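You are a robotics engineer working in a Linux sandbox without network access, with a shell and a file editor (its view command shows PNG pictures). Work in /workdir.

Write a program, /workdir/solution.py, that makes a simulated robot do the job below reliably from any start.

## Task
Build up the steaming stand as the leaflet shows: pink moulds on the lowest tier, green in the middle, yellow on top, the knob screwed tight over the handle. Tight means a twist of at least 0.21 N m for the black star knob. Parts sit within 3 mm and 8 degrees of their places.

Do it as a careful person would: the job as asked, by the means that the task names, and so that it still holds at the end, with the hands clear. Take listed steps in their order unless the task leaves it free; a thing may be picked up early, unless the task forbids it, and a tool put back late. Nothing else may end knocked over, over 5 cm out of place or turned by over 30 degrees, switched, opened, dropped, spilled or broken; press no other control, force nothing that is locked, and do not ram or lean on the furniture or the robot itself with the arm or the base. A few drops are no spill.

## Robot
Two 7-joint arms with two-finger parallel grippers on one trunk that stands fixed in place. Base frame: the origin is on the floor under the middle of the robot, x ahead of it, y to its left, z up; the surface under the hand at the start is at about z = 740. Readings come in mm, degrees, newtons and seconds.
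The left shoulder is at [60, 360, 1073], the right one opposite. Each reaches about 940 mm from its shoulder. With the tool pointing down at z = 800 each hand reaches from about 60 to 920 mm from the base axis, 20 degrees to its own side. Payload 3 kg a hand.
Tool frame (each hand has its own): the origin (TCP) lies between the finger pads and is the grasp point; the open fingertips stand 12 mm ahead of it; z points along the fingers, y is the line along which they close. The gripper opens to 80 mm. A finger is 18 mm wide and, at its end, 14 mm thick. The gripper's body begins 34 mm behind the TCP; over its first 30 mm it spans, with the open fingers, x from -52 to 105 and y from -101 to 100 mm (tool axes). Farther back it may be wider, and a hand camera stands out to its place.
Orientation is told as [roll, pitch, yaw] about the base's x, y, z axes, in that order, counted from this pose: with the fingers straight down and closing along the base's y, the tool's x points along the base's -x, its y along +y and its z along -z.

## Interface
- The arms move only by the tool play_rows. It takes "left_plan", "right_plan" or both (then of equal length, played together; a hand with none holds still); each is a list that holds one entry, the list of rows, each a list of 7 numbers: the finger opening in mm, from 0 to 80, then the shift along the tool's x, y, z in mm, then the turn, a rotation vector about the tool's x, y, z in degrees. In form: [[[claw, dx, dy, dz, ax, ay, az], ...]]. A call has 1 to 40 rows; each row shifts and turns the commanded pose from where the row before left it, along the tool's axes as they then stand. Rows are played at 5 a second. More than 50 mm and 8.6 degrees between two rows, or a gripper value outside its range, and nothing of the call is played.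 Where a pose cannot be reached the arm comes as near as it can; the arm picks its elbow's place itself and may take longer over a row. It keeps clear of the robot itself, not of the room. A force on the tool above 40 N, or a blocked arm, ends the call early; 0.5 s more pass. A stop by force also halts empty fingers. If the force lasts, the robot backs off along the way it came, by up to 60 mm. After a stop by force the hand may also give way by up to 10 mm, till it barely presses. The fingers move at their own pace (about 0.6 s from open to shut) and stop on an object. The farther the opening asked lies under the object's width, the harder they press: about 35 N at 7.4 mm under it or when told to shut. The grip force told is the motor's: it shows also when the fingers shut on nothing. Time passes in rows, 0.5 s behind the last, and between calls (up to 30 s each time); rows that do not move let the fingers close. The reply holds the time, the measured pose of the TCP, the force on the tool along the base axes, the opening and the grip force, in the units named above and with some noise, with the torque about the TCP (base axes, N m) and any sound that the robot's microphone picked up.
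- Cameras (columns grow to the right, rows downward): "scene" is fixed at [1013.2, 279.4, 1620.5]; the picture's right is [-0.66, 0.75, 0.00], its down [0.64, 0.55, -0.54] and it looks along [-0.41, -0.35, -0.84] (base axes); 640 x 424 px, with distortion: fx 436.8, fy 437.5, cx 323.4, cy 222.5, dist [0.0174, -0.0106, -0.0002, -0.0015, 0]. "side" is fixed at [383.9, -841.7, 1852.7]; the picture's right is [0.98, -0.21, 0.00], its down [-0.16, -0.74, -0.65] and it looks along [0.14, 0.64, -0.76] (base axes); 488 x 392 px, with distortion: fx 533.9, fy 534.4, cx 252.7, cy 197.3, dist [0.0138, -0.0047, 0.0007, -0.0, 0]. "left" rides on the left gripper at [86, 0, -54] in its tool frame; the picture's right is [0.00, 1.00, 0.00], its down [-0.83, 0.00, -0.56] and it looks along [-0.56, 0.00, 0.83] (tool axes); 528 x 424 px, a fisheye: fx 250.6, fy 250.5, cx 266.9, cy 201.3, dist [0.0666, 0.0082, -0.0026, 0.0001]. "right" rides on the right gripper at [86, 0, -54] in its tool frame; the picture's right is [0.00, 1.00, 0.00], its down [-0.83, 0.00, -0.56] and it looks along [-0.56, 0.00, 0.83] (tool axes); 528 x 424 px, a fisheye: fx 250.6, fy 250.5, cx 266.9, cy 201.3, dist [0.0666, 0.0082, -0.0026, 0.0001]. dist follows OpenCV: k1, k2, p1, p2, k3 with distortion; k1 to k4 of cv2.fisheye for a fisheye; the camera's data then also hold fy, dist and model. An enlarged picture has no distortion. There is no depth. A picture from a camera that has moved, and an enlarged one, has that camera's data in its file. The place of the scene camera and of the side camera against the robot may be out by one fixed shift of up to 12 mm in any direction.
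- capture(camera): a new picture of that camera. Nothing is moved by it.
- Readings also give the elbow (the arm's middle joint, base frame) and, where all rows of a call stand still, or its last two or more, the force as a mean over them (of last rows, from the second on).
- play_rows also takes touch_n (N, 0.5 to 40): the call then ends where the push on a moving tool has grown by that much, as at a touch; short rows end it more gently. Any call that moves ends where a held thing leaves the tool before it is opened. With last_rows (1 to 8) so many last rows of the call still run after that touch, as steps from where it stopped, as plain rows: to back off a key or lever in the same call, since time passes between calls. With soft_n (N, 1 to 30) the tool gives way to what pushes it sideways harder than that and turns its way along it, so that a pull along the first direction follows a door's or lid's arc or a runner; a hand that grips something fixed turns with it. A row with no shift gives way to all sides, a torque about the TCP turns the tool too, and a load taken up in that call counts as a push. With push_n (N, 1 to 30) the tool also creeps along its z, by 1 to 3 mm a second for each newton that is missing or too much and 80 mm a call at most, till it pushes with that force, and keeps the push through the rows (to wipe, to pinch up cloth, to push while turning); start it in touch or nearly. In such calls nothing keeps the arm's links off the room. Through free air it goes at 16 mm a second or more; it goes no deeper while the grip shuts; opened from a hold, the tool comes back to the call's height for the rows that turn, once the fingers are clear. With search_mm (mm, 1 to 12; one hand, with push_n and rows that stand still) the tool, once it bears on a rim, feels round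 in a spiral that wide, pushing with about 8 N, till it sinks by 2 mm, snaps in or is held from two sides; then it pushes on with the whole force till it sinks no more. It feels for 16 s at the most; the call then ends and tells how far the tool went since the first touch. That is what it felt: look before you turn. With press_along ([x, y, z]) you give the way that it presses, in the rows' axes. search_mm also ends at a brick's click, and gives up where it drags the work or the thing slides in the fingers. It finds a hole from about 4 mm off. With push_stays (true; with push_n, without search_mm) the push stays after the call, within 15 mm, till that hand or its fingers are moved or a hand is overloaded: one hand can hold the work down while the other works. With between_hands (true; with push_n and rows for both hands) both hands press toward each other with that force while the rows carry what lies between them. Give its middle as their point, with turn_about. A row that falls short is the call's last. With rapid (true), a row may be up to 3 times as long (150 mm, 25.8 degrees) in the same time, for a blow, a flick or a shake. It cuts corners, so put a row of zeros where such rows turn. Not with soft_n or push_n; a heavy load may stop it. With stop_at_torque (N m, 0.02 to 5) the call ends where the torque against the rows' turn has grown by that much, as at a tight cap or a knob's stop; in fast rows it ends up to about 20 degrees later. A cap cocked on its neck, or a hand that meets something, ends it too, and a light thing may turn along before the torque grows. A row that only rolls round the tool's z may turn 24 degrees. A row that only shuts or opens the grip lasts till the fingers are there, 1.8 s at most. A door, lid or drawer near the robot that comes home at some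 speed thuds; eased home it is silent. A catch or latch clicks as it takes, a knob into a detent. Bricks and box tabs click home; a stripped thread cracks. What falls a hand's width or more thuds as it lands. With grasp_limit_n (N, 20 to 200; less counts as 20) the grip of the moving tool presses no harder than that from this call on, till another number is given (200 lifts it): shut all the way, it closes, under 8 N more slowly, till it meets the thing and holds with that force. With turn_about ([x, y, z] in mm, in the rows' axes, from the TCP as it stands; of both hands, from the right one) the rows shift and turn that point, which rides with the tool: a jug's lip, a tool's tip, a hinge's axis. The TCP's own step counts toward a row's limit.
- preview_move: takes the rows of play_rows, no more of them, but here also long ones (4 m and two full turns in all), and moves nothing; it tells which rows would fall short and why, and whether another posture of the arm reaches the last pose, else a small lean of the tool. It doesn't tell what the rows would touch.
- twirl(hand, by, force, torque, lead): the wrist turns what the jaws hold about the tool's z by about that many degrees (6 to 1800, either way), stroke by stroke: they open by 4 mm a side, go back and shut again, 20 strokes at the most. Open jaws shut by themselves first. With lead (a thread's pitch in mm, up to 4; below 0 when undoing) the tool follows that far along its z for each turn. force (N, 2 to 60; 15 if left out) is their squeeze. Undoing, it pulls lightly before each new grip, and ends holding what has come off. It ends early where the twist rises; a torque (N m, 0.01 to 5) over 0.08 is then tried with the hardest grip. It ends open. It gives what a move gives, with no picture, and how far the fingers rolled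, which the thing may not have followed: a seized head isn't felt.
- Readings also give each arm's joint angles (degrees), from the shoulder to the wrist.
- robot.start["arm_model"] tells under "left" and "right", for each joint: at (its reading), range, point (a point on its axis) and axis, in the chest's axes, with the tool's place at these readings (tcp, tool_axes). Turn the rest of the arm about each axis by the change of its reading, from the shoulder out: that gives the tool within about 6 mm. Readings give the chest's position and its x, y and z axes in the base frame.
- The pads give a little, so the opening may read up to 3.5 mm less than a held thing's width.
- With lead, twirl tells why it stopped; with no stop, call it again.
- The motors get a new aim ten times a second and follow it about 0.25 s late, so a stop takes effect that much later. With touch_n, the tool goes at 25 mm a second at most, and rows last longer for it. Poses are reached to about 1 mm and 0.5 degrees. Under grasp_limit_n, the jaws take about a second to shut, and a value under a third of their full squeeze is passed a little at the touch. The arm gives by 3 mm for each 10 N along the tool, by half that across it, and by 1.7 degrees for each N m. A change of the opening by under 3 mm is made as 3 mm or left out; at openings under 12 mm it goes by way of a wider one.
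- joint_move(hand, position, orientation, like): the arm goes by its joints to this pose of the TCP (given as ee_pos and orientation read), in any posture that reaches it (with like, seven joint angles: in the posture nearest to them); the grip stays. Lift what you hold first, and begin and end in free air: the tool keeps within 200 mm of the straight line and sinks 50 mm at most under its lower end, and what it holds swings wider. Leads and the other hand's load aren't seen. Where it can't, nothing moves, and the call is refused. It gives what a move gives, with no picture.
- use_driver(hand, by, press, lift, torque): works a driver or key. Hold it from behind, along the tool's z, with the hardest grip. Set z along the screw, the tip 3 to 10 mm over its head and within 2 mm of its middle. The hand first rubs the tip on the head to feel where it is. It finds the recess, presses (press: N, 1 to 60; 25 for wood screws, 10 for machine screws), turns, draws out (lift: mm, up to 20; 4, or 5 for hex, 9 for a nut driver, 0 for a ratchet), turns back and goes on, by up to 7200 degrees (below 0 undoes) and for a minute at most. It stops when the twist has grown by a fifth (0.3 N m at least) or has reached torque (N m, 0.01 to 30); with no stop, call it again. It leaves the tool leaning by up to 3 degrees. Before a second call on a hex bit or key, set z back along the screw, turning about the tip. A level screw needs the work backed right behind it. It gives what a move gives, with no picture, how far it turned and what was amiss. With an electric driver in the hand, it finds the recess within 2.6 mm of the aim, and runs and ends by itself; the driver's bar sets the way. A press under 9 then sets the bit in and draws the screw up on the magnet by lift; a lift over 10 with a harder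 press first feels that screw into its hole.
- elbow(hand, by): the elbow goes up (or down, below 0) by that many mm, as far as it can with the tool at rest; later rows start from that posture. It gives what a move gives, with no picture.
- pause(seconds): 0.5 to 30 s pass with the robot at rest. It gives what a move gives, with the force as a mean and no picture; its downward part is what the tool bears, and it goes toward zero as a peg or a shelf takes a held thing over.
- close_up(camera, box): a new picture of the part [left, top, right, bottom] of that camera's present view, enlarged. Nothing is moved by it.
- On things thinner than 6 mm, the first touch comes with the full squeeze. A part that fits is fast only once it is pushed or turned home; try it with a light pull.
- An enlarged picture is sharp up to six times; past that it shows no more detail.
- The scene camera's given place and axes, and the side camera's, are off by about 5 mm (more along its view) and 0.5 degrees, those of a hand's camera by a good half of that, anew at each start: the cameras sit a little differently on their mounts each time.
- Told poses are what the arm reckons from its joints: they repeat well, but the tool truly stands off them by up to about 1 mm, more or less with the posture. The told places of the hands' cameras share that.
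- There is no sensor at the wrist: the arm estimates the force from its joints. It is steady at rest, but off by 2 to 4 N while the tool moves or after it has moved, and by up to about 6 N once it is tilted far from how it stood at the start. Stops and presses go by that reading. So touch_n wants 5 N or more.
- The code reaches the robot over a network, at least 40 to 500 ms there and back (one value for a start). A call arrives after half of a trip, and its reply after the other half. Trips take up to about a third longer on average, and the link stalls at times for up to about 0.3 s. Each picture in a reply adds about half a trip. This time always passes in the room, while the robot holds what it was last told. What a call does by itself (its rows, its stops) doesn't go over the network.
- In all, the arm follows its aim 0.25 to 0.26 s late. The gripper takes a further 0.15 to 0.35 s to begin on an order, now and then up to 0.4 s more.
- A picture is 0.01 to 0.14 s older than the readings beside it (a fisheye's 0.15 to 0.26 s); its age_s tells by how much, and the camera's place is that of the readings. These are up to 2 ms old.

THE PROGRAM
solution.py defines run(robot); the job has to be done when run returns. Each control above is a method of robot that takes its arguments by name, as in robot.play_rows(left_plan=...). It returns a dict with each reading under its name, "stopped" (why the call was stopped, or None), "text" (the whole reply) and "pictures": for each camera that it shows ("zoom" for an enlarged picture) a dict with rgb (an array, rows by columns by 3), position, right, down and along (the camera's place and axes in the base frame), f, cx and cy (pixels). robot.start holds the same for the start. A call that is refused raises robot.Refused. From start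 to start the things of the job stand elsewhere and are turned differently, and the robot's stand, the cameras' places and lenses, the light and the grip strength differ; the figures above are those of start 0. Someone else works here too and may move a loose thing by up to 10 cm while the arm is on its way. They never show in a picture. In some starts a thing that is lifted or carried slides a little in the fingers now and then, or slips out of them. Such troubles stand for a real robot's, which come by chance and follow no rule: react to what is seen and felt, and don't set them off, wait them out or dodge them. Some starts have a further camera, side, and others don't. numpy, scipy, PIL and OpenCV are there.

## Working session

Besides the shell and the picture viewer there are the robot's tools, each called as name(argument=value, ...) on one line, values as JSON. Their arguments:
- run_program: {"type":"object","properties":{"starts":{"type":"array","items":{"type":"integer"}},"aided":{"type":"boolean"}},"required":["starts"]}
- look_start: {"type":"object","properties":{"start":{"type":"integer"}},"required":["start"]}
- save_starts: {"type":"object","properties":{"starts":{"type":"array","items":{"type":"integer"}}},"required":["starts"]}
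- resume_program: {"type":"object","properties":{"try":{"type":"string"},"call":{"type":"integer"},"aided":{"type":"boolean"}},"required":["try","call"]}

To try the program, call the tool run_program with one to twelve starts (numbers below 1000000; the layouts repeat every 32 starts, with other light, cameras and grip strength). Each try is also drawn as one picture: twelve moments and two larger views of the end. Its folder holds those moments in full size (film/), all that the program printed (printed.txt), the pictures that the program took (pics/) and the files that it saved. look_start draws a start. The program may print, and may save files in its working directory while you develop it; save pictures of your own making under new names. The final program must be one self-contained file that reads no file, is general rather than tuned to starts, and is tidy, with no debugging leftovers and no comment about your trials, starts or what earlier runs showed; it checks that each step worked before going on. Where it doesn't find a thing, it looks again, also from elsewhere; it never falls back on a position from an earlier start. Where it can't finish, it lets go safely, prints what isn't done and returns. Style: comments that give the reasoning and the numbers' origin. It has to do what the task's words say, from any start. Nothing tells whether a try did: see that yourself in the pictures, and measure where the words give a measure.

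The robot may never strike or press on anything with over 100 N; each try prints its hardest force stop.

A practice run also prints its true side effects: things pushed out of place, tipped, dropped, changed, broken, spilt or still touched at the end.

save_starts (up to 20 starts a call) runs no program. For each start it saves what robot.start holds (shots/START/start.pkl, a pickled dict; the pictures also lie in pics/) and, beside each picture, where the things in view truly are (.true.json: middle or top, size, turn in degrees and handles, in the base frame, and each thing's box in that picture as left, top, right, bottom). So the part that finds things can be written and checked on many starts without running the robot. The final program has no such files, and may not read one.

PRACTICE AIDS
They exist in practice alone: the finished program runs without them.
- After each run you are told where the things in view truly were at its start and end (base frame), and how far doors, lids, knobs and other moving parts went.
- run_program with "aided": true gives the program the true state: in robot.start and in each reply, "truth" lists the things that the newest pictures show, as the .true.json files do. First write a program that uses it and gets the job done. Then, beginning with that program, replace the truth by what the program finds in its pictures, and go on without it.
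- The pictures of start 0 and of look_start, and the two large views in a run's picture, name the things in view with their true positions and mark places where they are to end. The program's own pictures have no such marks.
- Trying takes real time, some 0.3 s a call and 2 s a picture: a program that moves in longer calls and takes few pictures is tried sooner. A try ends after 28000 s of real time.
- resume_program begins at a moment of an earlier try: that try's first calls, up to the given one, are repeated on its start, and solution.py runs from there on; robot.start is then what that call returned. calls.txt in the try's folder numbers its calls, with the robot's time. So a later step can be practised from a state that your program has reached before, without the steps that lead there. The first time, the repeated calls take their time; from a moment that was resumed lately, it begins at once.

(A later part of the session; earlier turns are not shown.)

```bash
cd /workdir; sed -n 1,320p dev/src/40_job.py
```

```text
# ---------------------------------------------------------------------------------------------
# The job.
# ---------------------------------------------------------------------------------------------
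@dataclass
class Grasp:
    """How a kind of part is taken."""
    width: float        # between the pads
    opening: float      # of the fingers while they come and go
    floor: float        # height on the part that the fingertips stay above
    tilts: dict         # the tilts to choose from, each with what it costs against the best
    twists: tuple       # turns of the part against the hand
    period: float       # turn after which the part may be taken the same way again
    seat_period: float  # and after which it fits its place again
    windows: tuple = ()       # points on the held part through which the stud can be seen
    rough_twists: tuple = ()  # further turns, which the shutting fingers undo in part


GRASPS = {
    # Leaning away from the post gives the hand room there, and the arm a longer reach.
    "mould": Grasp(2 * MOULD_R, 64, MOULD_FOOT + 2.5, {35: 0, 25: 1, 45: 2, 12: 3, 0: 3, 53: 4}, (0,), 10, 10),
    # At about 50 degrees the post rises between the palm and the camera, so that a tier can be
    # carried all the way down it.
    "tier": Grasp(2 * HUB_R, 40, HUB_H - 22, {50: 0, 53: 0.5, 35: 2, 10: 2}, tuple(range(0, 90, 10)), 90, 90,
                  np.c_[RINGS, np.zeros(4)]),
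    "handle": Grasp(2 * HANDLE_R, 56, 2.5, {35: 0, 25: 1, 12: 2, 0: 2, 45: 3}, (0, -12, 12), 180, 90,
                    [(x, y, 0) for x in (-40, 40) for y in (-27, 27)], (-30, 30, -45, 45)),
    # The wrist can only screw about the tool's z, so the knob goes on with the hand upright.
    # With a lobe toward each pad the knob lies firmest between them.
    "knob": Grasp(1.9 * KNOB_R, 46, 8.0, {0: 0}, (0,), 45, 15, circle(70, 0, 72)),
}
HOVER = 55.0  # above a grip: the fingertips then clear everything on the table
TOUCH = 7.0   # the force reading wanders by up to 4 N on the move
TIGHT = 0.26  # N m: the 0.21 that is asked for, and the 0.05 that its measurement may be off
PATIENCE = 6  # setbacks in a row before the job is given up


def grips(kind, rough=False):
    """The ways to hold such a part: the part in tool axes, and the cost of each way.

    Rough ways only serve to move it about on the table: with any tilt, askew, or 7 mm short of
    the pads' middle, which lengthens the arm's reach by as much.
    """
    grasp, ways = GRASPS[kind], []
    for tilt, cost in ({20: 2, 35: 2, 48: 2, **grasp.tilts} if rough else grasp.tilts).items():
        axes = tool_axes(np.array([0, 0, 0, 0, tilt]))
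        # The part's axis runs through the pads' middle, 3 mm ahead of the TCP; their lowest
        # corner lies 9 mm from there along both x and z.
        height = grasp.floor + 9 * (abs(axes[2, 0]) + abs(axes[2, 2]))
        for twist in grasp.twists + grasp.rough_twists * rough:
            for short in (0, 7) if rough and tilt > 40 else (0,):
                held = Thing(kind, (0, 0, 3) + axes.T @ (short, 0, -height), axes.T @ turn(z=twist))
                ways.append((held, cost + 0.5 * short + 0.05 * abs(twist) * (kind == "handle")))
    return ways


class Job:
    def __init__(self, robot):
        self.robot = robot
        self.hands = [Hand(robot, "right"), Hand(robot, "left")]
        # The post with its foot, its fixed tier, then each part as it is put on. Until the stand
        # is found, they are kept at the origin.
        self.stand = [Thing("post", np.array([0, 0, TABLE])), Thing("tier", np.array([0, 0, TABLE + LOWEST_TIER]))]
        self.loose = []     # the parts that lie about
        self.span = None    # of the parts on the table: least y, greatest y, greatest x
        self.tried = []     # the grips that were chosen since a part last went on: side and held part
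        self.setbacks = 0   # since then

    # ----- What is known of the table -----

    def needed(self):
        """How many of each part are still off the stand."""
        counts = {("tier", ""): 3, **{("mould", colour): 4 for colour in COLOURS}, ("handle", ""): 1, ("knob", ""): 1}
        return {key: n - sum((t.kind, t.colour) == key for t in self.stand) for key, n in counts.items()}

    def missing(self):
        counts = {key: n - sum((t.kind, t.colour) == key for t in self.loose) for key, n in self.needed().items()}
        return {key: n for key, n in counts.items() if n > 0}

    def others(self, *but):
        return [thing for thing in self.stand + self.loose if thing not in but]

    def obstacles(self, *but):
        rows = [thing.cylinders() for thing in self.others(*but)]
        if self.span is None:  # until the table is surveyed, anything low may be anywhere
            return np.vstack(rows + [[600, 0, 2000, TABLE, TABLE + 70]])
        # Other people's things stand around the parts' patch; a cylinder this wide acts as a wall.
        right, left, far, wide = *self.span, 1e4
        return np.vstack(rows + [[600, right - 110 - wide, wide, TABLE, TABLE + 40],
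                                 [600, left + 110 + wide, wide, TABLE, TABLE + 70],
                                 [far + 90 + wide, 0, wide, TABLE, TABLE + 120]])

    def top(self):
        """The highest tier so far, with the moulds in it."""
        first = max(k for k, thing in enumerate(self.stand) if thing.kind == "tier")
        return [thing for thing in self.stand[first:] if thing.kind in ("tier", "mould")]

    def follow(self, before, after):
        """Moves the whole stand as one of its parts was seen to have moved."""
        spin = turn(z=wrap(after.yaw - before.yaw))
        for thing, moved in zip(self.stand, shifted(self.stand, before.at, (after.at - before.at) * (1, 1, 0), spin)):
            thing.at, thing.axes = moved.at, moved.axes

    # ----- Looking -----

    def use(self, hand):
        """Clears the way for this hand by sending the other to rest."""
        for other in self.hands:
            if other is not hand and np.linalg.norm(other.pose[:3] - other.rest[:3]) > 20:
                self.park(other)

    def park(self, hand):
        if not hand.go(hand.rest[None], np.zeros(1), self.obstacles()):
            raise Blocked(f"the {hand.side} arm finds no way to its resting place")

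    def face(self, hand, point, distance=330, yaw=None, tilt=25):
        self.use(hand)
        return hand.face(np.array(point, float), distance, self.obstacles(), hand.pose[3] if yaw is None else yaw, tilt)

    def views(self, near=None):
        """Pictures of the table from above, one place after another; with near, the nearest first."""
        places = [(820, -170), (480, -190), (480, 170), (820, 170), (650, 300), (400, 0), (650, -350), (860, 0),
                  (650, 0), (330, -300), (330, 300), (820, -380), (820, 330)]
        if near is not None:
            places = sorted([tuple(near[:2])] + places, key=lambda place: np.linalg.norm(place - near[:2]))
        # Each further search looks from a little elsewhere, and from another side.
        aside = turn(z=137 * self.setbacks) @ (50 * (self.setbacks > 1), 0, 0)
        for x, y in places:
            for hand in sorted(self.hands, key=lambda hand: -hand.sign * y):
                yaw = 180 - hand.sign * np.interp(x, (500, 750), (30, 190)) + aside[1]
                if self.face(hand, aside + (x, y, TABLE), yaw=yaw):
                    yield hand.look()
                    break

    def review(self, view):
        """Brings up to date what is known of the loose parts in this picture."""
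        for thing in list(self.loose):
            others, ray = self.others(thing), view.eye - thing.at
            if np.hypot(*ray[:2]) < ray[2] and view.shows(view.outline([thing])[0], others).mean() > 0.9:
                found = find_near(view, thing, 8, others)
                if found:
                    thing.at, thing.axes = found.at, found.axes
                elif tinted(view, thing, others) < 0.5:
                    self.loose.remove(thing)
        if self.setbacks:
            self.recount(view)
        for (kind, colour), count in self.missing().items():
            self.loose += spot(view, kind, colour, count, self.others())

    def recount(self, view):
        """Looks for the next part on the stand itself, where a step that went wrong may have left it."""
        kind, colour = self.next_part()
        ray = view.eye - self.top()[0].at
        if (kind, colour) not in self.missing() or np.hypot(*ray[:2]) > 0.8 * ray[2]:
            return
        view = view.hand.look(np.vstack([circle(95, self.top()[0].at[2], 12, self.stand[0].at),
                                         self.stand[0].points([[0, 0, STUD_TOP + 30]])]))
        for seat in self.seats(kind, colour):
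            # A tier or the handle may also hang on the post's shoulder, the knob anywhere on its thread.
            heights = {"mould": [], "knob": [4, THREAD]}.get(kind, [TABLE + POST_TOP - seat.at[2]])
            for height in [0, *heights]:
                found = find_near(view, seat.moved(seat.at + (0, 0, height)), 4, self.others())
                if found and np.hypot(*(found.at - seat.at)[:2]) < 2.8:
                    (self.loose if height or kind == "knob" else self.stand).append(found)
                    return

    def survey(self, near=None):
        """Looks about until every part that is off the stand is known."""
        for view in self.views(near):
            self.review(view)
            if not self.missing():
                break
        rows = np.vstack([thing.at for thing in self.others()])
        span = rows[:, 1].min(), rows[:, 1].max(), rows[:, 0].max()
        self.span = span if self.span is None else (min(span[0], self.span[0]), *np.maximum(span, self.span)[1:])

    def see_stand(self, view, reach=0, held=()):
        """Fits the top tier near where it was last seen and moves the stand there; False if it is not there."""
        top = self.top()
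        guess = sweep(view, top, reach, range(-44, 45, 4) if reach > 20 else (-4, 0, 4)) if reach else top
        found = fit(view, guess, (4, 4, 0, 0, 0, 4), self.others(*top) + list(held))
        if found.sight < 0.15 or found.match < SURE["tier"]:
            return False
        self.follow(top[0], found.thing)
        return True

    def search_stand(self, view):
        """Looks for the stand anywhere in the picture."""
        before = self.stand[0].moved()
        for middle in patches(view, None, (TABLE + self.top()[0].at[2]) / 2, 60, 0.4, [], 4):
            self.follow(self.stand[0], before.moved(middle))
            if self.see_stand(view, 45):
                return True
        self.follow(self.stand[0], before)
        return False

    def find_stand(self):
        for view in self.views(self.stand[0].at if self.stand[0].at[0] else None):
            if self.search_stand(view):
                return self.review(view) if self.span else None
            if self.span:  # a tier that is not yet counted may hide the one under it
                self.recount(view)
        raise Blocked("the stand cannot be found")

    def calibrate(self, hand):
        """Finds how the hand's camera truly sits, by viewing the lowest tier from all sides."""
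        for _ in range(3):
            sightings = []
            for yaw, tilt, distance in ((10, 0, 270), (100, 25, 330), (200, 0, 270), (200, 45, 250)):
                tier = self.stand[1]
                if not self.face(hand, tier.at, distance, 180 - hand.sign * yaw, tilt):
                    continue
                view = hand.look(circle(95, tier.at[2], 12, tier.at))
                found = fit(view, sweep(view, [tier], 16, (-4, 0, 4)), (3, 3, 8, 1, 1, 3), self.stand[:1])
                if found.match < SURE["tier"]:
                    self.find_stand()
                    break
                sightings.append((view, found))
            if len(sightings) >= 3:
                mount, bias, discord = solve_mount(sightings, TABLE + LOWEST_TIER)
                if discord < 1.0:  # more means that the stand was moved between the views
                    hand.mount, hand.bias = mount, bias
                    hand.pose[2] -= bias
                    return
        raise Blocked(f"the {hand.side} camera cannot be calibrated")

    # ----- Choosing -----

    def best_marks(self, hand, ways, place, period, obstacles):
        """For each way to hold a part, the mark of the best pose that has it at that place."""
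        sets = [hand.poses_for(held, place, period) for held, _ in ways]
        marks = hand.rate(np.vstack(sets), GRASPS[place.kind].opening, obstacles)
        return np.array([m.max(initial=-np.inf) for m in np.split(marks, np.cumsum([len(s) for s in sets])[:-1])])

    def options(self, things, seats, ways):
        """The marks for taking each thing to each seat, by [thing, seat, hand, way to hold it]."""
        grasp = GRASPS[things[0].kind]
        takes = np.array([[self.best_marks(hand, ways, thing, grasp.period, self.obstacles(thing))
                           for hand in self.hands] for thing in things])[:, None]
        puts = np.array([[self.best_marks(hand, ways, seat, grasp.seat_period, self.obstacles())
                          for hand in self.hands] for seat in seats])[None]
        # After a setback the same hand with the same tilt is a worse bet.
        tries = np.array([[sum(side == hand.side and np.allclose(old.axes[:, 2], held.axes[:, 2])
                               for side, old in self.tried) for held, _ in ways] for hand in self.hands])
        return np.minimum(takes, puts) + 0.2 * (takes + puts) - [cost for _, cost in ways] - 3 * tries

    def choose(self, things, seats, rough=False):
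        """The next thing, seat, hand and grip, such that the other things can still reach the other seats."""
        if not seats:
            return None
        ways = grips(things[0].kind, rough)
        marks = self.options(things, seats, ways)
        best = marks.max((2, 3)).clip(-100)
        pairs = [pair for pair in zip(*linear_sum_assignment(-best)) if best[pair] > -100]
        if not pairs:
            return None
        # The hardest pair goes first, while the tier is still empty around its seat.
        pair = min(pairs, key=lambda pair: best[pair])
        hand, way = np.unravel_index(marks[pair].argmax(), marks[pair].shape)
        return things[pair[0]], seats[pair[1]], self.hands[hand], ways[way][0]

    def free_places(self, thing):
        """Places on the table with room for the thing and the fingers, the roomiest near the middle first."""
        grid = level_grid((360, -300), (760, 300), TABLE, 20).reshape(-1, 3)
        size = np.abs(thing.cylinders()[:, :2] - thing.at[:2]).max() * 1.42 + thing.cylinders()[:, 2].max()
        room = clearance(grid[:, None], size, self.obstacles(thing))
        room = np.minimum(room, np.linalg.norm(grid - self.stand[0].at, axis=1) - 190)  # room for the palm
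        marks = np.where(room > 12, room.clip(None, 60) - 0.08 * np.linalg.norm(grid[:, :2] - (540, 0), axis=1), -np.inf)
        places = []
        while len(places) < 5 and np.isfinite(marks.max()):
            places.append(Thing(thing.kind, grid[marks.argmax()], colour=thing.colour))
            marks[np.linalg.norm(grid - places[-1].at, axis=1) < 70] = -np.inf
        return places

    def seats(self, kind, colour):
        """The places on the stand where the next part of that kind may go."""
        post, (tier, *moulds) = self.stand[0], self.top()
        if kind == "mould":
            return [seat for at in tier.points(SEATS) for seat in [Thing(kind, at, colour=colour)] if not overlaps(seat, moulds)]
        height = tier.at[2] + HUB_H + HANDLE_H * (kind == "knob")
        return [Thing(kind, np.r_[post.at[:2], height], post.axes)]

    # ----- Taking and putting down -----

    def approach(self, hand, held, place, period, height, *but):
        """Travels to that height above the best pose that has the held part at that place."""
        poses = hand.poses_for(held, place, period)
        marks = hand.rate(poses, GRASPS[place.kind].opening, self.obstacles(*but))
        marks -= 0.01 * np.abs(poses[:, 3] - hand.pose[3])
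        if not hand.go(raised(poses, height), marks, self.obstacles(), poses):
            raise Blocked(f"the {hand.side} arm finds no way with the {place.name}")

    def pick(self, hand, thing, held):
        grasp = GRASPS[thing.kind]
        self.tried.append((hand.side, held))
        self.use(hand)
        hand.claw = grasp.opening
        self.approach(hand, held, thing, grasp.period, HOVER, thing)
        reach = np.abs(OUTLINES[thing.kind][:, :2]).max() + 14
        view = hand.look(np.vstack([circle(reach, z, 12, thing.at) for z in (thing.at[2], thing.at[2] + 26)]))
        found = find_near(view, thing, 12, self.others(thing))
        if not found:
            self.loose.remove(thing)
            raise Blocked(f"the {thing.name} is no longer where it was seen")
        thing.at, thing.axes = found.at, found.axes
        pose = hand.nearest(hand.poses_for(held, thing, grasp.period))
        hand.move(raised(pose, HOVER - 15))
        if hand.move(pose, touch_n=TOUCH):
            raise Blocked(f"the fingers met something on their way down to the {thing.name}")
        hand.grip(0)
        self.loose.remove(thing)
        if not -4.5 < hand.width - grasp.width < 3:  # the pads give by up to 3.5 mm
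            raise Blocked(f"the fingers shut to {hand.width:.0f} mm, not on the {thing.name}")
        hand.hold(thing)
        hand.held.at[1] = 0  # the fingers have centred it

    def see_held(self, hand, view=None):
        """Measures how the part sits in the fingers, in which it may have slid or swung."""
        part = hand.carried()
```

```bash
cd /workdir; sed -n 320,610p dev/src/40_job.py
```

```text
        part = hand.carried()
        view = view or hand.look(part.points(OUTLINES[part.kind][:, :3]))
        slid, swung = (fit(view, [part], spread, (), hand.pose[3]) for spread in ((4, 1, 8, 1, 1.5, 4), (10, 1, 14, 1, 25, 8)))
        found = swung if swung.match > slid.match + 0.12 else slid
        if found.match < SURE[part.kind]:
            raise Blocked(f"the {part.name} does not sit in the fingers as it should")
        hand.hold(found.thing)

    def release(self, hand, height=HOVER):
        """Opens the fingers and lifts them clear; returns the part as it was let go."""
        part = hand.carried()
        hand.held = None
        hand.grip(GRASPS[part.kind].opening)
        hand.move(raised(hand.pose, height))
        return part

    def set_down(self, hand, places):
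        """Puts the held part on the table, at the first of the places that the hand can reach."""
        for place in places:
            if np.isfinite(self.best_marks(hand, [(hand.held, 0)], place, 15, self.obstacles())[0]):
                self.approach(hand, hand.held, place, 15, HOVER)
                hand.move(raised(hand.nearest(hand.poses_for(hand.held, place, 15)), -1), touch_n=TOUCH)
                part = self.release(hand)
                self.loose.append(place.moved(axes=turn(z=part.yaw)))
                return
        raise Blocked(f"there is no room to put down the {hand.held.name}")

    # ----- Putting on -----

    def seat_mould(self, hand, seat):
        """Lowers the held mould into its ring, measuring both anew before each move."""
        tier = self.top()[0]
        ring = (seat.at - tier.at) @ tier.axes
        self.approach(hand, hand.held, seat, 10, 45)
        for _ in range(5):
            view = hand.look(np.vstack([circle(80, tier.at[2], 12, tier.at), hand.carried().points(circle(36, MOULD_H, 12))]))
            self.see_held(hand, view)
            if not self.see_stand(view, held=[hand.carried()]):
                raise Blocked("the stand is no longer where it was seen")
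            seat.at = tier.points(ring)
            off = hand.carried().at - seat.at
            log("mould off", off)
            if off[2] < 3 and np.hypot(*off[:2]) < 2.2:
                break
            pose = hand.nearest(hand.poses_for(hand.held, seat, 10))
            hand.move(raised(hand.pose, max(14 - off[2], 0)), raised(pose, 14))
            if not hand.move(raised(pose, -1), touch_n=TOUCH) or hand.pose[2] < pose[2] + 2:
                break
        else:
            raise Blocked(f"the {seat.name} does not go into its ring")
        self.release(hand)
        view = hand.look(circle(95, tier.at[2] + 10, 12, tier.at))
        self.see_stand(view, held=[seat])
        seat.at = tier.points(ring)
        found = fit(view, [seat], (5, 5, 0, 0, 0, 0), self.others())
        log("seated", found.match, found.thing.at - seat.at, found.thing.lean)
        if found.match < SURE["mould"] or np.linalg.norm(found.thing.at - seat.at) > 2.8:
            raise Blocked(f"the {seat.name} does not sit in its ring")
        self.stand.append(seat.moved(np.r_[found.thing.at[:2], seat.at[2]]))

    def see_post(self, hand):
        post = self.stand[0]
        view = hand.look(np.vstack([circle(12, post.at[2] + z, 8, post.at) for z in (POST_TOP, STUD_TOP)]))
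        found = fit(view, [post], (4, 4, 0, 0, 0, 4), self.others(post))
        if found.match < SURE["post"]:
            raise Blocked("the post is no longer where it was seen")
        self.follow(post, found.thing)

    def line_up(self, hand):
        """Brings the held part's hole just over the stud; returns the pose that has it in its place."""
        kind, post = hand.held.kind, self.stand[0]
        grasp, seat = GRASPS[kind], self.seats(kind, "")[0]
        above = TABLE + STUD_TOP + 12 - seat.at[2]
        poses = hand.poses_for(hand.held, seat, grasp.seat_period)
        # First the hand stands aside, so that its camera sees the stud through a ring or past the part.
        aside = raised(poses, above)
        for pose in aside:
            eye = pose[:3] + tool_axes(pose) @ hand.eye
            windows = hand.carried(pose).points(grasp.windows)
            ray = windows[np.linalg.norm(windows - eye, axis=1).argmin()] - eye
            pose[:2] += post.at[:2] - (eye + ray * (TABLE + STUD_TOP - eye[2]) / ray[2])[:2]
        marks = np.minimum(*(hand.rate(these, grasp.opening, self.obstacles()) for these in (poses, aside)))
        if not hand.go(aside, marks - 0.01 * np.abs(poses[:, 3] - hand.pose[3]), self.obstacles(), poses):
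            raise Blocked(f"the {hand.side} arm finds no way to the post with the {kind}")
        self.see_held(hand)
        self.see_post(hand)
        pose = hand.nearest(hand.poses_for(hand.held, self.seats(kind, "")[0], grasp.seat_period))
        hand.move(raised(pose, above), raised(pose, above - 8))
        return pose

    def lower(self, hand, short):
        """Takes the held part down over the post, until no more than that much of its way is left."""
        pose = self.line_up(hand)
        for _ in range(4):
            hand.move(pose, touch_n=TOUCH)
            log("left", hand.pose[2] - pose[2])
            if hand.pose[2] < pose[2] + short:
                return
            # It bears on the stud or on the post's shoulder: feel round for the hole.
            hand.play(still(2), push_n=8, search_mm=2.5, press_along=hand.down)
            hand.ease()
            pose[:2] = hand.pose[:2]
        raise Blocked(f"the {hand.held.name} does not go down the post")

    def confirm(self, hand, part):
        """Looks whether the part that was just let go sits at its height on the post."""
        seat = self.seats(part.kind, "")[0].moved(axes=turn(z=part.yaw))
        view = hand.look(seat.points(1.2 * OUTLINES[part.kind][:, :3]))
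        found = fit(view, [seat], (4, 4, 4, 2, 2, 8), self.others())
        log("on", found.match, found.thing.at - seat.at, found.thing.lean, wrap(found.thing.yaw - self.stand[0].yaw, 90))
        if found.match < SURE[part.kind] or abs(found.thing.at[2] - seat.at[2]) > 2.8:
            raise Blocked(f"the {part.name} does not sit on the post")
        self.stand.append(seat.moved(np.r_[found.thing.at[:2], seat.at[2]], turn(z=found.thing.yaw)))

    def slide_on(self, hand):
        """Puts the held tier or handle on the square post."""
        self.lower(hand, 5)  # the part may have slid this far down in the fingers
        self.confirm(hand, self.release(hand, TABLE + STUD_TOP + 30 - hand.pose[2]))

    def stroke(self, hand):
        """Turns the knob as far as the wrist goes and lets it go; True if it is then tight."""
        # The stand is loose. Pressed on the table with 15 N it takes 0.4 N m before it turns along,
        # which also keeps the thread from harm; from 25 N on the pads would slide down the knob.
        push = dict(push_n=15, push_stays=True)
        sweep_left = max(hand.roll_room()[0] - 35, 0)
        seated = hand.play(np.vstack([still(3), rolls(sweep_left)]), stop_at_torque=0.3, **push)
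        if seated:  # from here the twist grows by 0.014 N m a degree
            hand.play(np.vstack([still(4), rolls(6, 3)]), **push)
            twist = hand.mean_twist(**push)
        hand.ease()
        hand.grip(GRASPS["knob"].opening)
        if not seated:
            return False
        # The same roll with open fingers tells how much of that reading was the wrist's own friction.
        hand.play(rolls(-16))
        free = hand.mean_twist()
        log("twist", twist, free)
        return twist - free > TIGHT

    def screw_on(self, hand):
        """Screws the held knob down, stroke by stroke, until it is tight."""
        if np.hypot(*(hand.carried().at - self.stand[0].at)[:2]) > STUD_R:  # else it is on its thread already
            self.lower(hand, THREAD + 4)
        pose, lowest = hand.pose.copy(), hand.pose[2] - hand.carried().at[2] + self.seats("knob", "")[0].at[2]
        in_hand, hand.held = hand.held, None
        for _ in range(16):  # the thread takes nine or ten strokes
            if self.stroke(hand):
                break
            pose[2] = max(pose[2] - PITCH * (pose[3] - hand.pose[3]) / 360, lowest)
            # Going back by whole lobes keeps the same firm grip.
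            hand.play(rolls(-45 * ((hand.roll_room()[1] - 15) // 45)))
            pose[3] = hand.pose[3]
            hand.move(pose)
            hand.grip(0)
            if abs(hand.width - GRASPS["knob"].width) > 4:
                raise Blocked("the knob is no longer between the fingers")
        else:
            raise Blocked("the knob does not get tight")
        knob = in_hand.moved(axes=hand.axes @ in_hand.axes)
        hand.move(raised(hand.pose, 40))
        self.confirm(hand, knob)

    # ----- The whole job -----

    def next_part(self):
        """The kind and colour of the part that the leaflet puts on next."""
        tiers = sum(thing.kind == "tier" for thing in self.stand)
        if len(self.top()) < 5:
            return "mould", COLOURS[tiers - 1]
        return "tier" if tiers < 3 else "handle" if self.needed()["handle", ""] else "knob", ""

    def fetch(self, kind, colour):
        """Takes a part of that kind in a grip that can put it on; returns the hand and the seat."""
        things = [thing for thing in self.loose if (thing.kind, thing.colour) == (kind, colour)]
        if not things:
            raise Blocked(f"no {Thing(kind, np.zeros(3), colour=colour).name} can be found")
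        plan = self.choose(things, self.seats(kind, colour))
        if not plan:
            # Bring the part to a better place or, failing that, a neighbour that is in the way.
            nearest = sorted(self.loose, key=lambda other: np.linalg.norm(other.at - things[0].at))[1:3]
            any(self.relay(thing) for thing in things + nearest)
            things = [thing for thing in self.loose if thing.name == things[0].name]
            plan = self.choose(things, self.seats(kind, colour))
        if not plan:
            raise Blocked(f"no grip can put the {things[0].name} on")
        thing, seat, hand, held = plan
        self.pick(hand, thing, held)
        return hand, seat

    def relay(self, thing):
        """Moves the thing to a roomy place within reach of both hands; False if it cannot be taken."""
        plan = self.choose([thing], self.free_places(thing), rough=True)
        if plan:
            _, place, hand, held = plan
            self.pick(hand, thing, held)
            self.set_down(hand, [place])
            self.tried.pop()
        return bool(plan)

    def clear_stand(self):
        """Moves away the parts that the wide palm could no longer get at once the stand has grown."""
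        for thing in list(self.loose):
            if STUD_R < np.hypot(*(thing.at - self.stand[0].at)[:2]) < 230:
                level = COLOURS.index(thing.colour) if thing.colour else 1 if thing.kind == "tier" else 2
                tier = self.stand[1].moved(self.stand[1].at + (0, 0, level * HUB_H))
                grown = [tier] + [Thing("mould", at) for at in tier.points(SEATS)]
                obstacles = np.vstack([self.stand[0].cylinders(), *map(Thing.cylinders, grown)])
                ways, period = grips(thing.kind), GRASPS[thing.kind].period
                if max(self.best_marks(hand, ways, thing, period, obstacles).max() for hand in self.hands) < 11:
                    self.relay(thing)

    def advance(self):
        """Puts the next part on."""
        self.clear_stand()
        kind, colour = self.next_part()
        hand, seat = self.fetch(kind, colour)
        if kind == "mould":
            self.seat_mould(hand, seat)
        elif kind == "knob":
            self.screw_on(hand)
        else:
            self.slide_on(hand)

    def free_hands(self):
        """Lifts the hands above the post, and puts down what they hold."""
        for hand in self.hands:
            if not hand.held and hand.claw == 0:
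                hand.grip(min(hand.width + 16, 80))
            if hand.pose[2] < TABLE + STUD_TOP + 50:
                hand.move(np.r_[hand.pose[:2], TABLE + STUD_TOP + 60, hand.pose[3:]])
            if hand.held:
                self.set_down(hand, self.free_places(hand.carried()))
            hand.claw = 80.0

    def take_stock(self):
        """Finds the stand and every part that is not yet on it."""
        if self.setbacks or not any(self.search_stand(View(hand.lens, hand)) for hand in self.hands):
            self.find_stand()
        for hand in self.hands[::-1]:
            if not hand.mount.any():
                self.calibrate(hand)
        self.survey(self.stand[0].at if self.span else None)

    def build(self):
        """Puts on part after part; returns what stopped it for good, or None when all are on."""
        while self.needed()["knob", ""]:
            try:
                if self.setbacks:
                    self.free_hands()
                if self.setbacks or not self.span:
                    self.take_stock()
                self.advance()
                self.setbacks, self.tried = 0, []
            except (Blocked, self.robot.Refused) as reason:
                print(f"Setback: {reason}.")
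                self.setbacks += 1
                if self.setbacks > PATIENCE:
                    return reason
        return None

    def leave(self):
        """Takes both hands, empty, clear of the stand."""
        for _ in range(2):
            try:
                self.free_hands()
                for hand in self.hands:
                    self.park(hand)
                return
            except (Blocked, self.robot.Refused) as reason:
                print(f"Setback: {reason}.")


def log(*a):
    pass


def run(robot):
    job = Job(robot)
    reason = job.build()
    job.leave()
    if reason:
        left = ", ".join(f"{count} x {colour} {kind}".replace("  ", " ")
                         for (kind, colour), count in job.needed().items() if count)
        print(f"Not done, because {reason}. Still to go on: {left}.")
    else:
        print("Done: all parts are on the stand, and the knob is tight.")
```

```bash
cd /workdir; cat dev/tails/debug.py; cat dev/fake.py; cat dev/dry.sh; ls runs; ls dev
```

```text
import time as _time, pickle as _pickle, os as _os
from PIL import Image as _Image
np.set_printoptions(suppress=True,precision=2,linewidth=170)
_LOG=open('log.txt','w');_N=[0];_C=[0];_T=[0.0];_QUIET=[0]
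def log(*a):
    _print(*[round(float(x),2) if isinstance(x,(float,np.floating)) else x for x in a],file=_LOG,flush=True)
_print=print
def print(*a):
    _print(f'[{_T[0]:.0f}s c{_C[0]}]',*a);log('PRINT',*a)
    if _R and 'truth' in _R[0].start:
        r=_R[0]._r.capture(camera='scene');_C[0]+=1;_Image.fromarray(r['pictures']['scene']['rgb']).save(f'setback{_C[0]}.png')
        log('TRUTH','; '.join(f"{x['name'].replace(' nest mould','')} {[int(v) for v in x['centre']]} t{x.get('tilt')}" for x in r['truth']))
_R=[]
def _tt(t): return (t.kind,t.at,t.axes,t.colour)
def _dump(name,view,things,spread,others,bearing):
    h=view.hand
    _pickle.dump((view.picture,view.tool,h.side,h.mount,h.bias,h.brown,[_tt(t) for t in things],spread,[_tt(t) for t in others],bearing),open(name,'wb'))
_fit=fit
def fit(view,things,spread,others=(),bearing=0.0,**k):
    f=_fit(view,things,spread,others,bearing,**k)
    raw=view.picture.get('model')=='fisheye'
    if raw and _QUIET[0]: return f
    _N[0]+=1;n=_N[0]
    log(f'fit {n}',view.hand.side,things[0].name,len(things),'m',float(f.match),'s',float(f.sight),'at',f.thing.at,'yaw',float(f.thing.yaw),'lean',float(f.thing.lean),'d',f.thing.at-things[0].at)
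    im=(255*(view.rgb/255.)**0.75).astype(np.uint8).copy()
    for u,w in view.project(view.outline(f.things,others)[0]):
        if abs(u)<3000 and abs(w)<3000: cv2.circle(im,(int(u*8),int(w*8)),8,(255,0,0),-1,cv2.LINE_AA,3)
    cv2.putText(im,f'{n} {things[0].name} {f.match:.2f} {f.sight:.2f}',(4,34),0,0.6,(0,255,255),1,cv2.LINE_AA)
    _Image.fromarray(im).save(f'fit{n:03d}.jpg',quality=85)
    _dump(f'fit{n:03d}.pkl',view,things,spread,others,bearing)
    return f
_review=Job.review
def _r(self,view):
    _N[0]+=1;n=_N[0];_dump(f'view{n:03d}.pkl',view,self.loose,None,self.stand,0)
    _QUIET[0]=1;t=_time.process_time();_review(self,view);_QUIET[0]=0
    log(f'view {n}',view.hand.side,view.eye,'missing',self.missing(),'cpu',_time.process_time()-t)
Job.review=_r
_play=Hand.play
def _p(self,rows,**o):
    r='?'
    try: r=_play(self,rows,**o);return r
    finally: log(f'  play c{_C[0]}',self.side,len(rows),{k:v for k,v in o.items() if k!='press_along'} or '','->',self.pose,'w',float(self.width),'F',self.force,'J',np.round(self.joints).astype(int),(r or '')[:230].replace('the force on the tool changed by as much as was asked; the commanded pose now lies on','TOUCH@').split('@')[0])
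Hand.play=_p
_move=Hand.move
def _m(self,*goals,**o):
    P=[self.pose]
    for g in goals:
        c=g-P[-1];P+=list(np.linspace(P[-1],g,int(max(np.linalg.norm(c[:3])/20,np.hypot(*c[3:])/8))+2)[1:])
    pred=self.arm.follow(self.joints,np.array(P)[None])[0][0,-1]
    r=_move(self,*goals,**o)
    if not r and goals and (np.abs(pred-self.joints).max()>8 or np.abs(goals[-1]-self.pose).max()>2): log('   PRED',np.round(pred-self.joints),'miss',self.pose-goals[-1])
    return r
Hand.move=_m
_W={}
def _watch(T):
    b=[x for x in T if 'base' in x['name']]
    if not b: return
    c=np.array(b[0]['centre']);out=[];bad=''
    for x in T:
        d=np.array(x['centre'])-c
        if np.hypot(*d[:2])>85 or x is b[0] or x['centre'][2]<770: continue
        n=x['name'].split()[0 if 'mould' in x['name'] else -1]
        if 'mould' in x['name']:
            dz=x['centre'][2]-dict(pink=775,green=821,yellow=867)[n]
            if dz>15: continue
            a=np.degrees(np.arctan2(d[1],d[0]))-b[0]['yaw'];q=int(a%360//90);key=(n,q)
            dy=wrap(x['yaw']-b[0]['yaw']-_W.get(key,x['yaw']-b[0]['yaw']));_W[key]=x['yaw']-b[0]['yaw']
            if abs(dz)>2.5 or x['tilt']>6: bad=' BAD'
            if abs(dy)>2.5 or abs(dz)>2.5 or x['tilt']>6: out.append(f"{n[0]}{q}:dz{dz:.0f} t{x['tilt']} dyaw{dy:.0f}")
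        elif np.hypot(*d[:2])<5: out.append(f"{n}:z{x['centre'][2]:.0f} t{x['tilt']} y{wrap(x['yaw']-b[0]['yaw'],90):.0f}")
    log(f'   WATCH c{_C[0]}{bad} base',c[:2],b[0]['yaw'],' | '.join(out))
class _Robot:
    def __init__(s,r): s._r=r;s.start=r.start;s.Refused=r.Refused;s.last=None
    def __getattr__(s,k):
        f=getattr(s._r,k)
        def g(**a):
            _C[0]+=1;r=f(**a);_T[0]=r.get('clock',_T[0]);s.last=r
            if k not in('play_rows','capture','close_up') or 'search_mm' in a or 'stop_at_torque' in a: log('   CALL',k,{x:y for x,y in a.items() if 'plan' not in x},'|',r['stopped'],'|',' '.join(l for l in r['text'].split('\n') if not l.startswith(('left_','right_','chest','clock')))[:500])
            if k in('capture','close_up') and 'truth' in r: _watch(r['truth'])
            snd=[l for l in r['text'].split('\n') if 'sound' in l.lower() or 'heard' in l.lower()]
            if snd: log('   SOUND',snd)
            return r
        return g
def _state(J):
    return dict(stand=[_tt(t) for t in J.stand],loose=[_tt(t) for t in J.loose],span=J.span,setbacks=J.setbacks,
                hands=[{k:(_tt(v) if isinstance(v,Thing) else v.__dict__ if k=='arm' else v) for k,v in h.__dict__.items() if k!='robot'} for h in J.hands])
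def _restore(robot,path):
    S=_pickle.load(open(path,'rb'));J=Job.__new__(Job);J.robot=robot;J.span=S['span'];J.setbacks=S.get('setbacks',0);J.tried=[]
    J.stand=[Thing(*t) for t in S['stand']];J.loose=[Thing(*t) for t in S['loose']];J.hands=[]
    for d in S['hands']:
        h=Hand.__new__(Hand);h.__dict__.update(d);h.robot=robot
        h.arm=Linkage.__new__(Linkage);h.arm.__dict__.update(d['arm']);h.held=d['held'] and Thing(*d['held']);J.hands.append(h)
    _C[0]=int(path.split('state')[-1].split('.')[0])
    return J
def _mark(name):
    f=getattr(Job,name)
    def g(self,*a,**k):
        _pickle.dump(_state(self),open(f'state{_C[0]}.pkl','wb'))
        log(f'== {name} c{_C[0]} t={_T[0]:.0f}',*[(x.name,x.at) if isinstance(x,Thing) else x.side if isinstance(x,Hand) else x for x in a[:2]])
        return f(self,*a,**k)
    setattr(Job,name,g)
for _n in ('advance','free_hands','pick','screw_on','slide_on','relay'): _mark(_n)
_run=run
def run(robot):
    _R.append(_Robot(robot));_run(_R[0])
"""Kinematic dry run of the whole job with vision stubbed."""
import sys;sys.path.insert(0,'/workdir/dev')
import core,time,pickle,traceback
from util import *
class R:
    class Refused(Exception): pass
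def dry(s,seed=0,verbose=False,jitter=0):
    rng=np.random.default_rng(1000*seed+s)
    r=R();r.start=pickle.load(open(f'/workdir/shots/{s}/start.pkl','rb'))
    J=Job(r);W=truth(s)
    J.stand=[t for t in W if t.kind=='post']+[t for t in W if t.kind=='tier' and t.at[2]>745]
    J.loose=[t for t in W if t not in J.stand]
    def free(t,at): return clearance(np.array([[at]]),np.abs(t.moved(np.zeros(3)).cylinders()[:,:2]).max()*1.42+t.cylinders()[:,2].max() if t.kind!='post' else 88,np.vstack([o.cylinders() for o in J.others(t,*(J.stand if t.kind=='post' else []))]))[0]
    for (kind,col),n in J.missing().items():
        for _ in range(n):
            t=Thing(kind,np.zeros(3),turn(z=rng.uniform(0,360)),col)
            while True:
                at=np.r_[rng.uniform(360,800 if kind=='knob' else 870),rng.uniform(-410,150),TABLE]
                if free(t,at)>25: break
            t.at=at;J.loose.append(t)
    if jitter:
        for t in [J.stand[0]]+list(rng.choice(J.loose,3,replace=False)):
            for _ in range(30):
                a=rng.uniform(0,7);at=t.at+rng.uniform(30,100)*np.r_[np.cos(a),np.sin(a),0]
                if free(t,at)>10 and at[0]<885 and -430<at[1]<200:
                    if t.kind=='post': J.follow(t.moved(),t.moved(at,turn(z=rng.uniform(-15,15))@t.axes))
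                    else: t.at=at
                    break
    rows=np.vstack([t.at for t in J.others()]);J.span=rows[:,1].min(),rows[:,1].max(),rows[:,0].max()
    S=dict(gap=99,slack=99,rows=0,ev=[],where='')
    def move(self,*goals,step=45.,**o):
        for g in goals:
            ch=g-self.pose;n=int(np.ceil(max(np.linalg.norm(ch[:3])/20,np.hypot(*ch[3:])/8,0.1)));S['rows']+=n/2+1
            P=np.linspace(self.pose,g,n+1)[1:]
            post,sl=self.arm.follow(self.joints,P[None]);self.joints=post[0,-1]
            obs=np.vstack([t.cylinders() for t in J.others(S.get('target'))])
            gap=self.gaps(P,post[0],hand_skin(self.claw if self.claw else self.width),obs).min()
            if gap<S['gap']: S['gap']=gap;S['where']=S.get('step')+(f' {sys._getframe(1).f_code.co_name}/{sys._getframe(2).f_code.co_name}/{sys._getframe(3).f_code.co_name} {self.side} {np.round(P[0])} {np.round(g)}' if gap<0.5 else '')
            if verbose and sl[0]<4 and S.setdefault('n',0)<4: S['n']+=1;print('   slack',round(sl[0],1) if np.isfinite(sl[0]) else sl[0],S.get('step'),[sys._getframe(k).f_code.co_name for k in (1,2,3)],self.side,np.round(self.pose),np.round(g),np.round(post[0,0]),np.round(self.joints))
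            S['slack']=min(S['slack'],sl[0])
            self.pose=g.copy();self.axes=tool_axes(g)
        if self.claw: self.width=self.claw
    def grip(self,o):
        self.claw=float(o);self.width=o or GRASPS[S['target'].kind].width-1.3
    Hand.move=move;Hand.grip=grip;Hand.look=lambda self,p=None:None
    core.find_near=lambda v,g,*a:g.moved(g.at+np.r_[rng.normal(0,0.8,2),0])
    def ffit(v,things,spread,others=(),bearing=0): return Fit(things,1,1)
    core.fit=ffit
    def held(self,h,v=None):
        p=h.carried();h.hold(p.moved(p.at+[rng.normal(0,.5),rng.normal(0,.5),-abs(rng.normal(0,1))*(v is not None or p.kind!='mould')],turn(*(tool_axes(h.pose)[:,1]*rng.normal(0,0.6)))@p.axes))
    Job.see_held=held;Job.survey=lambda *a:None;Job.find_stand=lambda *a:None
    Job.see_stand=lambda *a,**k:True
    if not hasattr(Job,'_pick'): Job._pick=Job.pick
    def pick(self,h,t,g):
        S['target']=t;S['step']=t.name;S['ev'].append(f'{t.name[0]}{h.side[0].upper()}{np.degrees(np.arctan2(g.axes[0,2],-g.axes[2,2])):.0f}')
        Job._pick(self,h,t,g);S['target']=None
    Job.pick=pick
    def screw(self,h):
        pose=self.line_up(h);h.move(pose);self.stand.append(self.release(h))
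    Job.screw_on=screw
    core.print=lambda *a:S['ev'].append('['+str(a[0])[9:]+']')
    t=time.time()
    Job.take_stock=lambda *a:None
    e=J.build();J.leave();res='FAIL '+str(e) if e else 'ok'
    print(s,res,f"gap {S['gap']:.1f} ({S['where']}) slack {S['slack']:.0f} rows {S['rows']:.0f} cpu {time.time()-t:.0f}",' '.join(S['ev']) if verbose or res!='ok' else [e for e in S['ev'] if e[0]=='['] or '',len(S['ev']),flush=True)
    return J
if __name__=='__main__':
    a=sys.argv[1:];seed=int(a[0]);S=[int(x) for x in a[1:]]
    for s in S: dry(s,seed,len(S)<5,seed>0)
#!/bin/bash
cd /workdir; export OMP_NUM_THREADS=1 OPENBLAS_NUM_THREADS=1
python3 dev/fake.py $1 $(seq 0 2 31) > /tmp/d0.txt 2>&1 & python3 dev/fake.py $1 $(seq 1 2 31) > /tmp/d1.txt 2>&1; wait; cat /tmp/d0.txt /tmp/d1.txt | sort -n | cut -c1-330
003_start4
004_start4
005_start4
006_start4
007_start4
008_start2
009_start2
010_start0
010_start1
011_start10
011_start14
011_start16
011_start18
011_start2
011_start20
011_start23
011_start25
011_start3
011_start4
011_start5
011_start7
012_start1
013_start1
014_start1
015_start1
016_start1
017_start1
018_start1
019_start1
020_start1
021_start1
022_start1
023_start1
024_start1
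025_start27
025_start5
025_start8
025_start9
026_start5
027_start5
028_start5
029_start5
030_start5
031_start5
ba.py
ba2.pkl
ba2.py
build.sh
core.py
det.pkl
dims.py
dry.sh
fake.py
hand.py
kin.py
lib0.py
meas.py
meas2.py
mont.py
mounts.pkl
replay.py
sheet.py
src
t_arm.py
t_askew.py
t_cal.py
t_col.py
t_cov.py
t_det.py
t_mould.py
t_plan.py
t_stand.py
tails
util.py
```

View /workdir/start0/pics/000_scene.png

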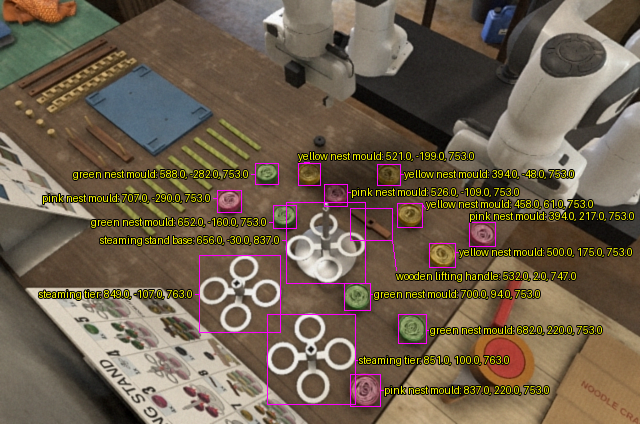

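```bash
cd /workdir; sed -n 595,655p runs/025_start8/log.txt | cut -c1-260
```

```text
  play c402 right 11  -> [811.4  -31.9  983.82 340.14  25.  ] w 80.0 F [ 0.7  0.1 -0.2] J [  20   48   11   64  -33   54 -118] 
fit 204 right tier 4 m 0.59 s 0.65 at [725.25 -23.87 860.  ] yaw 0.12 lean 0.0 d [-1.13 -1.32 -0.  ]
view 205 right [ 861.76  -50.49 1068.45] missing {} cpu 0.0
  play c404 right 7  -> [701.2  -25.   985.52 299.86  24.8 ] w 80.0 F [ 0.9 -1.  -1.2] J [ 30  38   5  78 -30  69 -74] 
view 206 right [ 728.71  -71.61 1069.15] missing {} cpu 0.15
== advance c405 t=960
== pick c405 t=960 left ('yellow mould', array([480.,  40., 740.]))
  play c406 right 17  -> [ 379.   -500.   1049.92  180.     -0.2 ] w 80.0 F [ 0.6  0.1 -0.2] J [ -4 -37 -19 155 -12  61 -13] 
  play c407 left 13  -> [479.8   39.5  820.24 174.84  25.3 ] w 63.8 F [0.7 0.4 1.4] J [ 26  30   8 114   9  59  22] 
fit 207 left yellow mould 1 m 0.97 s 1.0 at [481.2   40.74 740.  ] yaw -74.94 lean 0.0 d [-0.05 -0.51 -0.  ]
  play c409 left 2  -> [482.7   41.3  806.54 175.42  24.8 ] w 63.8 F [ 0.8 -1.3  0.6] J [ 26  32   8 113   9  57  23] 
  play c410 left 2 {'touch_n': 7.0} -> [483.    40.2  765.84 174.89  25.2 ] w 63.8 F [ 0.2 -1.8  0.9] J [ 27  37   7 112  10  54  21] 
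  play c411 left 1  -> [483.    40.2  765.84 174.89  25.2 ] w 52.5 F [ 0.2 -1.9  0.8] J [ 27  37   7 112  10  54  21] 
  play c412 left 1  -> [483.    40.2  765.84 174.89  25.2 ] w 52.5 F [ 0.2 -1.9  0.8] J [ 27  37   7 112  10  54  21] 
  play c413 left 22  -> [683.2  -65.7  925.34  49.93  25.6 ] w 52.5 F [ 0.7 -1.1 -1.2] J [ 30  48  14  71 -40  68 -73] 
fit 208 left yellow mould 1 m 0.78 s 0.94 at [683.68 -65.76 895.14] yaw 160.11 lean 0.56 d [-0.94 -1.5  -4.38]
fit 209 left yellow mould 1 m 0.8 s 1.04 at [683.09 -66.42 894.67] yaw 158.19 lean 3.07 d [-1.54 -2.16 -4.84]
fit 210 left tier 4 m 0.56 s 0.67 at [720.42 -23.62 860.  ] yaw 1.78 lean 0.0 d [-4.82  0.25  0.  ]
PRINT Setback: the stand is no longer where it was seen.
TRUTH steaming stand base [723, -23, 837] t0; pink [682, 15, 775] t0; pink [685, -64, 775] t0; pink [765, -61, 775] t0; pink [762, 19, 775] t0; steaming tier [723, -23, 883] t0; green [547, -221, 753] t0; green [681, 15, 821] t0; green [765, -61, 821] t0; gree
== free_hands c415 t=983
  play c416 left 3  -> [684.3  -65.1  995.04  49.93  25.3 ] w 52.5 F [-0.9  0.6 -0.8] J [ 30  44  15  66 -37  75 -77] 
  play c417 left 8  -> [480.    40.2  825.44  54.68  26.  ] w 52.5 F [ 0.3 -0.9 -0.8] J [ 29  24  14 126 -47  45 -45] 
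  play c418 left 3 {'touch_n': 7.0} -> [479.5   39.5  768.94  54.72  26.3 ] w 52.5 F [-0.6  0.2  0.3] J [ 31  32  11 123 -54  41 -39] 
  play c419 left 1  -> [479.5   39.7  768.94  54.77  26.3 ] w 64.4 F [-0.6  0.2  0.4] J [ 31  32  11 123 -54  41 -39] 
  play c420 left 1  -> [479.5   39.7  768.94  54.77  26.3 ] w 64.4 F [-0.6  0.2  0.3] J [ 31  32  11 123 -54  41 -39] 
  play c421 left 3  -> [480.    39.8  824.34  54.77  26.3 ] w 64.4 F [-0.8 -1.8 -1.1] J [ 29  24  14 126 -48  45 -44] 
  play c422 left 17  -> [ 379.4   499.8  1050.44  180.1     0.4 ] w 80.0 F [ 1.6  1.1 -1.7] J [-13 -35 -10 154  -7  61 -18] 
  play c423 right 29  -> [715.8  -21.3  983.52 400.1   24.8 ] w 80.0 F [-0.5 -0.6  0.1] J [  14   29   14  100   -2   27 -194] 
fit 211 right tier 4 m 0.44 s 0.07 at [715.27 325.55 860.  ] yaw 28.27 lean 0.0 d [0.56 1.31 0.  ]
fit 212 right tier 4 m 0.48 s 0.8 at [724.37 -24.3  860.  ] yaw 1.04 lean 0.0 d [-0.34  0.21  0.  ]
fit 213 right tier 4 m 0.32 s 0.65 at [642.77 -24.71 860.  ] yaw -2.16 lean 0.0 d [-1.94  0.3  -0.  ]
fit 214 right tier 4 m 0.39 s 0.61 at [ 726.42 -102.5   860.  ] yaw -4.29 lean 0.0 d [ 1.22  2.02 -0.  ]
  play c425 right 9  -> [629.2   58.6  984.72 339.82  25.  ] w 80.0 F [ 1.  -0.8 -1.4] J [  54   28  -16   98  -21   44 -106] 
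fit 215 right tier 4 m 0.17 s 0.56 at [643.09 328.66 860.  ] yaw -7.25 lean 0.0 d [-2.07  0.36  0.  ]
fit 216 right tier 4 m 0.54 s 0.73 at [724.88 -24.99 860.  ] yaw 1.91 lean 0.0 d [-1.28  0.21 -0.  ]
fit 217 right tier 4 m 0.28 s 0.61 at [ 722.18 -100.48  860.  ] yaw -2.49 lean 0.0 d [-0.98 -0.03  0.  ]
fit 218 right tier 4 m 0.58 s 0.29 at [808.66 -19.97 860.  ] yaw 4.85 lean 0.0 d [-1.   -0.77 -0.  ]
view 219 right [ 680.06   40.1  1068.15] missing {} cpu 0.19
  play c427 right 9  -> [798.   -16.7  984.12 399.92  25.  ] w 80.0 F [0.3 0.7 0. ] J [  13   43   15   77   -5   37 -195] 
view 220 right [ 838.76   17.5  1068.14] missing {} cpu 0.0
== advance c428 t=1018
== pick c428 t=1018 right ('yellow mould', array([482.87,  39.92, 740.  ]))
  play c429 right 14  -> [481.6   40.4  821.72 355.18  25.  ] w 63.8 F [ 1.7 -0.8  0.3] J [ 56  28 -13 126 -51  16 -82] 
fit 221 right yellow mould 1 m 0.99 s 1.0 at [482.4   39.13 740.  ] yaw 164.9 lean 0.0 d [-0.47  0.46 -0.  ]
  play c431 right 2  -> [481.    38.5  806.62 354.68  25.  ] w 63.8 F [0.  0.4 1.1] J [ 57  30 -14 125 -52  15 -80] 
  play c432 right 2 {'touch_n': 7.0} -> [481.1   39.8  765.62 354.68  25.  ] w 63.8 F [0.8 0.2 1. ] J [ 60  36 -18 123 -54  11 -75] 
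  play c433 right 1  -> [480.9   40.   765.82 355.    25.1 ] w 52.8 F [0.5 0.5 0.8] J [ 60  36 -18 123 -54  11 -76] 
  play c434 right 1  -> [480.9   40.   765.82 355.    25.1 ] w 52.8 F [0.8 0.5 0.6] J [ 60  36 -18 123 -54  11 -76] 
  play c435 right 14  -> [771.3  -64.8  924.62 399.94  25.2 ] w 52.8 F [-0.6 -1.  -0.5] J [  -4   44   30   92  -22   27 -187] 
fit 222 right yellow mould 1 m 0.71 s 0.91 at [772.45 -65.28 897.59] yaw -149.57 lean 0.56 d [-0.06 -1.55 -1.21]
fit 223 right yellow mould 1 m 0.68 s 0.91 at [772.22 -65.39 897.41] yaw -148.38 lean 1.28 d [-0.3  -1.66 -1.39]
fit 224 right tier 4 m 0.12 s 0.67 at [807.07 -18.85 860.  ] yaw 2.9 lean 0.0 d [-1.59  1.12  0.  ]
PRINT Setback: the stand is no longer where it was seen.
TRUTH steaming stand base [755, -18, 837] t0; pink [712, 19, 775] t0; pink [717, -59, 775] t0; pink [797, -55, 775] t0; pink [792, 25, 775] t0; steaming tier [754, -17, 883] t0; green [547, -221, 753] t0; green [712, 13, 827] t24; green [799, -52, 821] t0; gre
== free_hands c437 t=1035
  play c438 right 3  -> [771.6  -64.3  995.12 399.9   25.  ] w 52.8 F [ 1.3 -0.2 -0.8] J [  -6   38   34   90  -20   34 -188] 
  play c439 right 14  -> [499.1   40.1  820.72 354.71  25.5 ] w 52.8 F [ 0.8 -0.9  0.4] J [ 41  29   1 122 -61  22 -77] 
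  play c440 right 3 {'touch_n': 7.0} -> [499.7   41.6  766.52 354.71  25.6 ] w 52.8 F [1.1 0.7 0.7] J [ 43  37  -2 118 -67  19 -70] 
  play c441 right 1  -> [499.7   41.6  766.42 354.21  25.5 ] w 63.8 F [1.1 1.1 1.2] J [ 44  37  -2 118 -67  19 -70] 
  play c442 right 1  -> [499.7   41.5  766.42 354.21  25.5 ] w 63.8 F [1.1 1.2 1.2] J [ 44  37  -2 118 -67  19 -70] 
```

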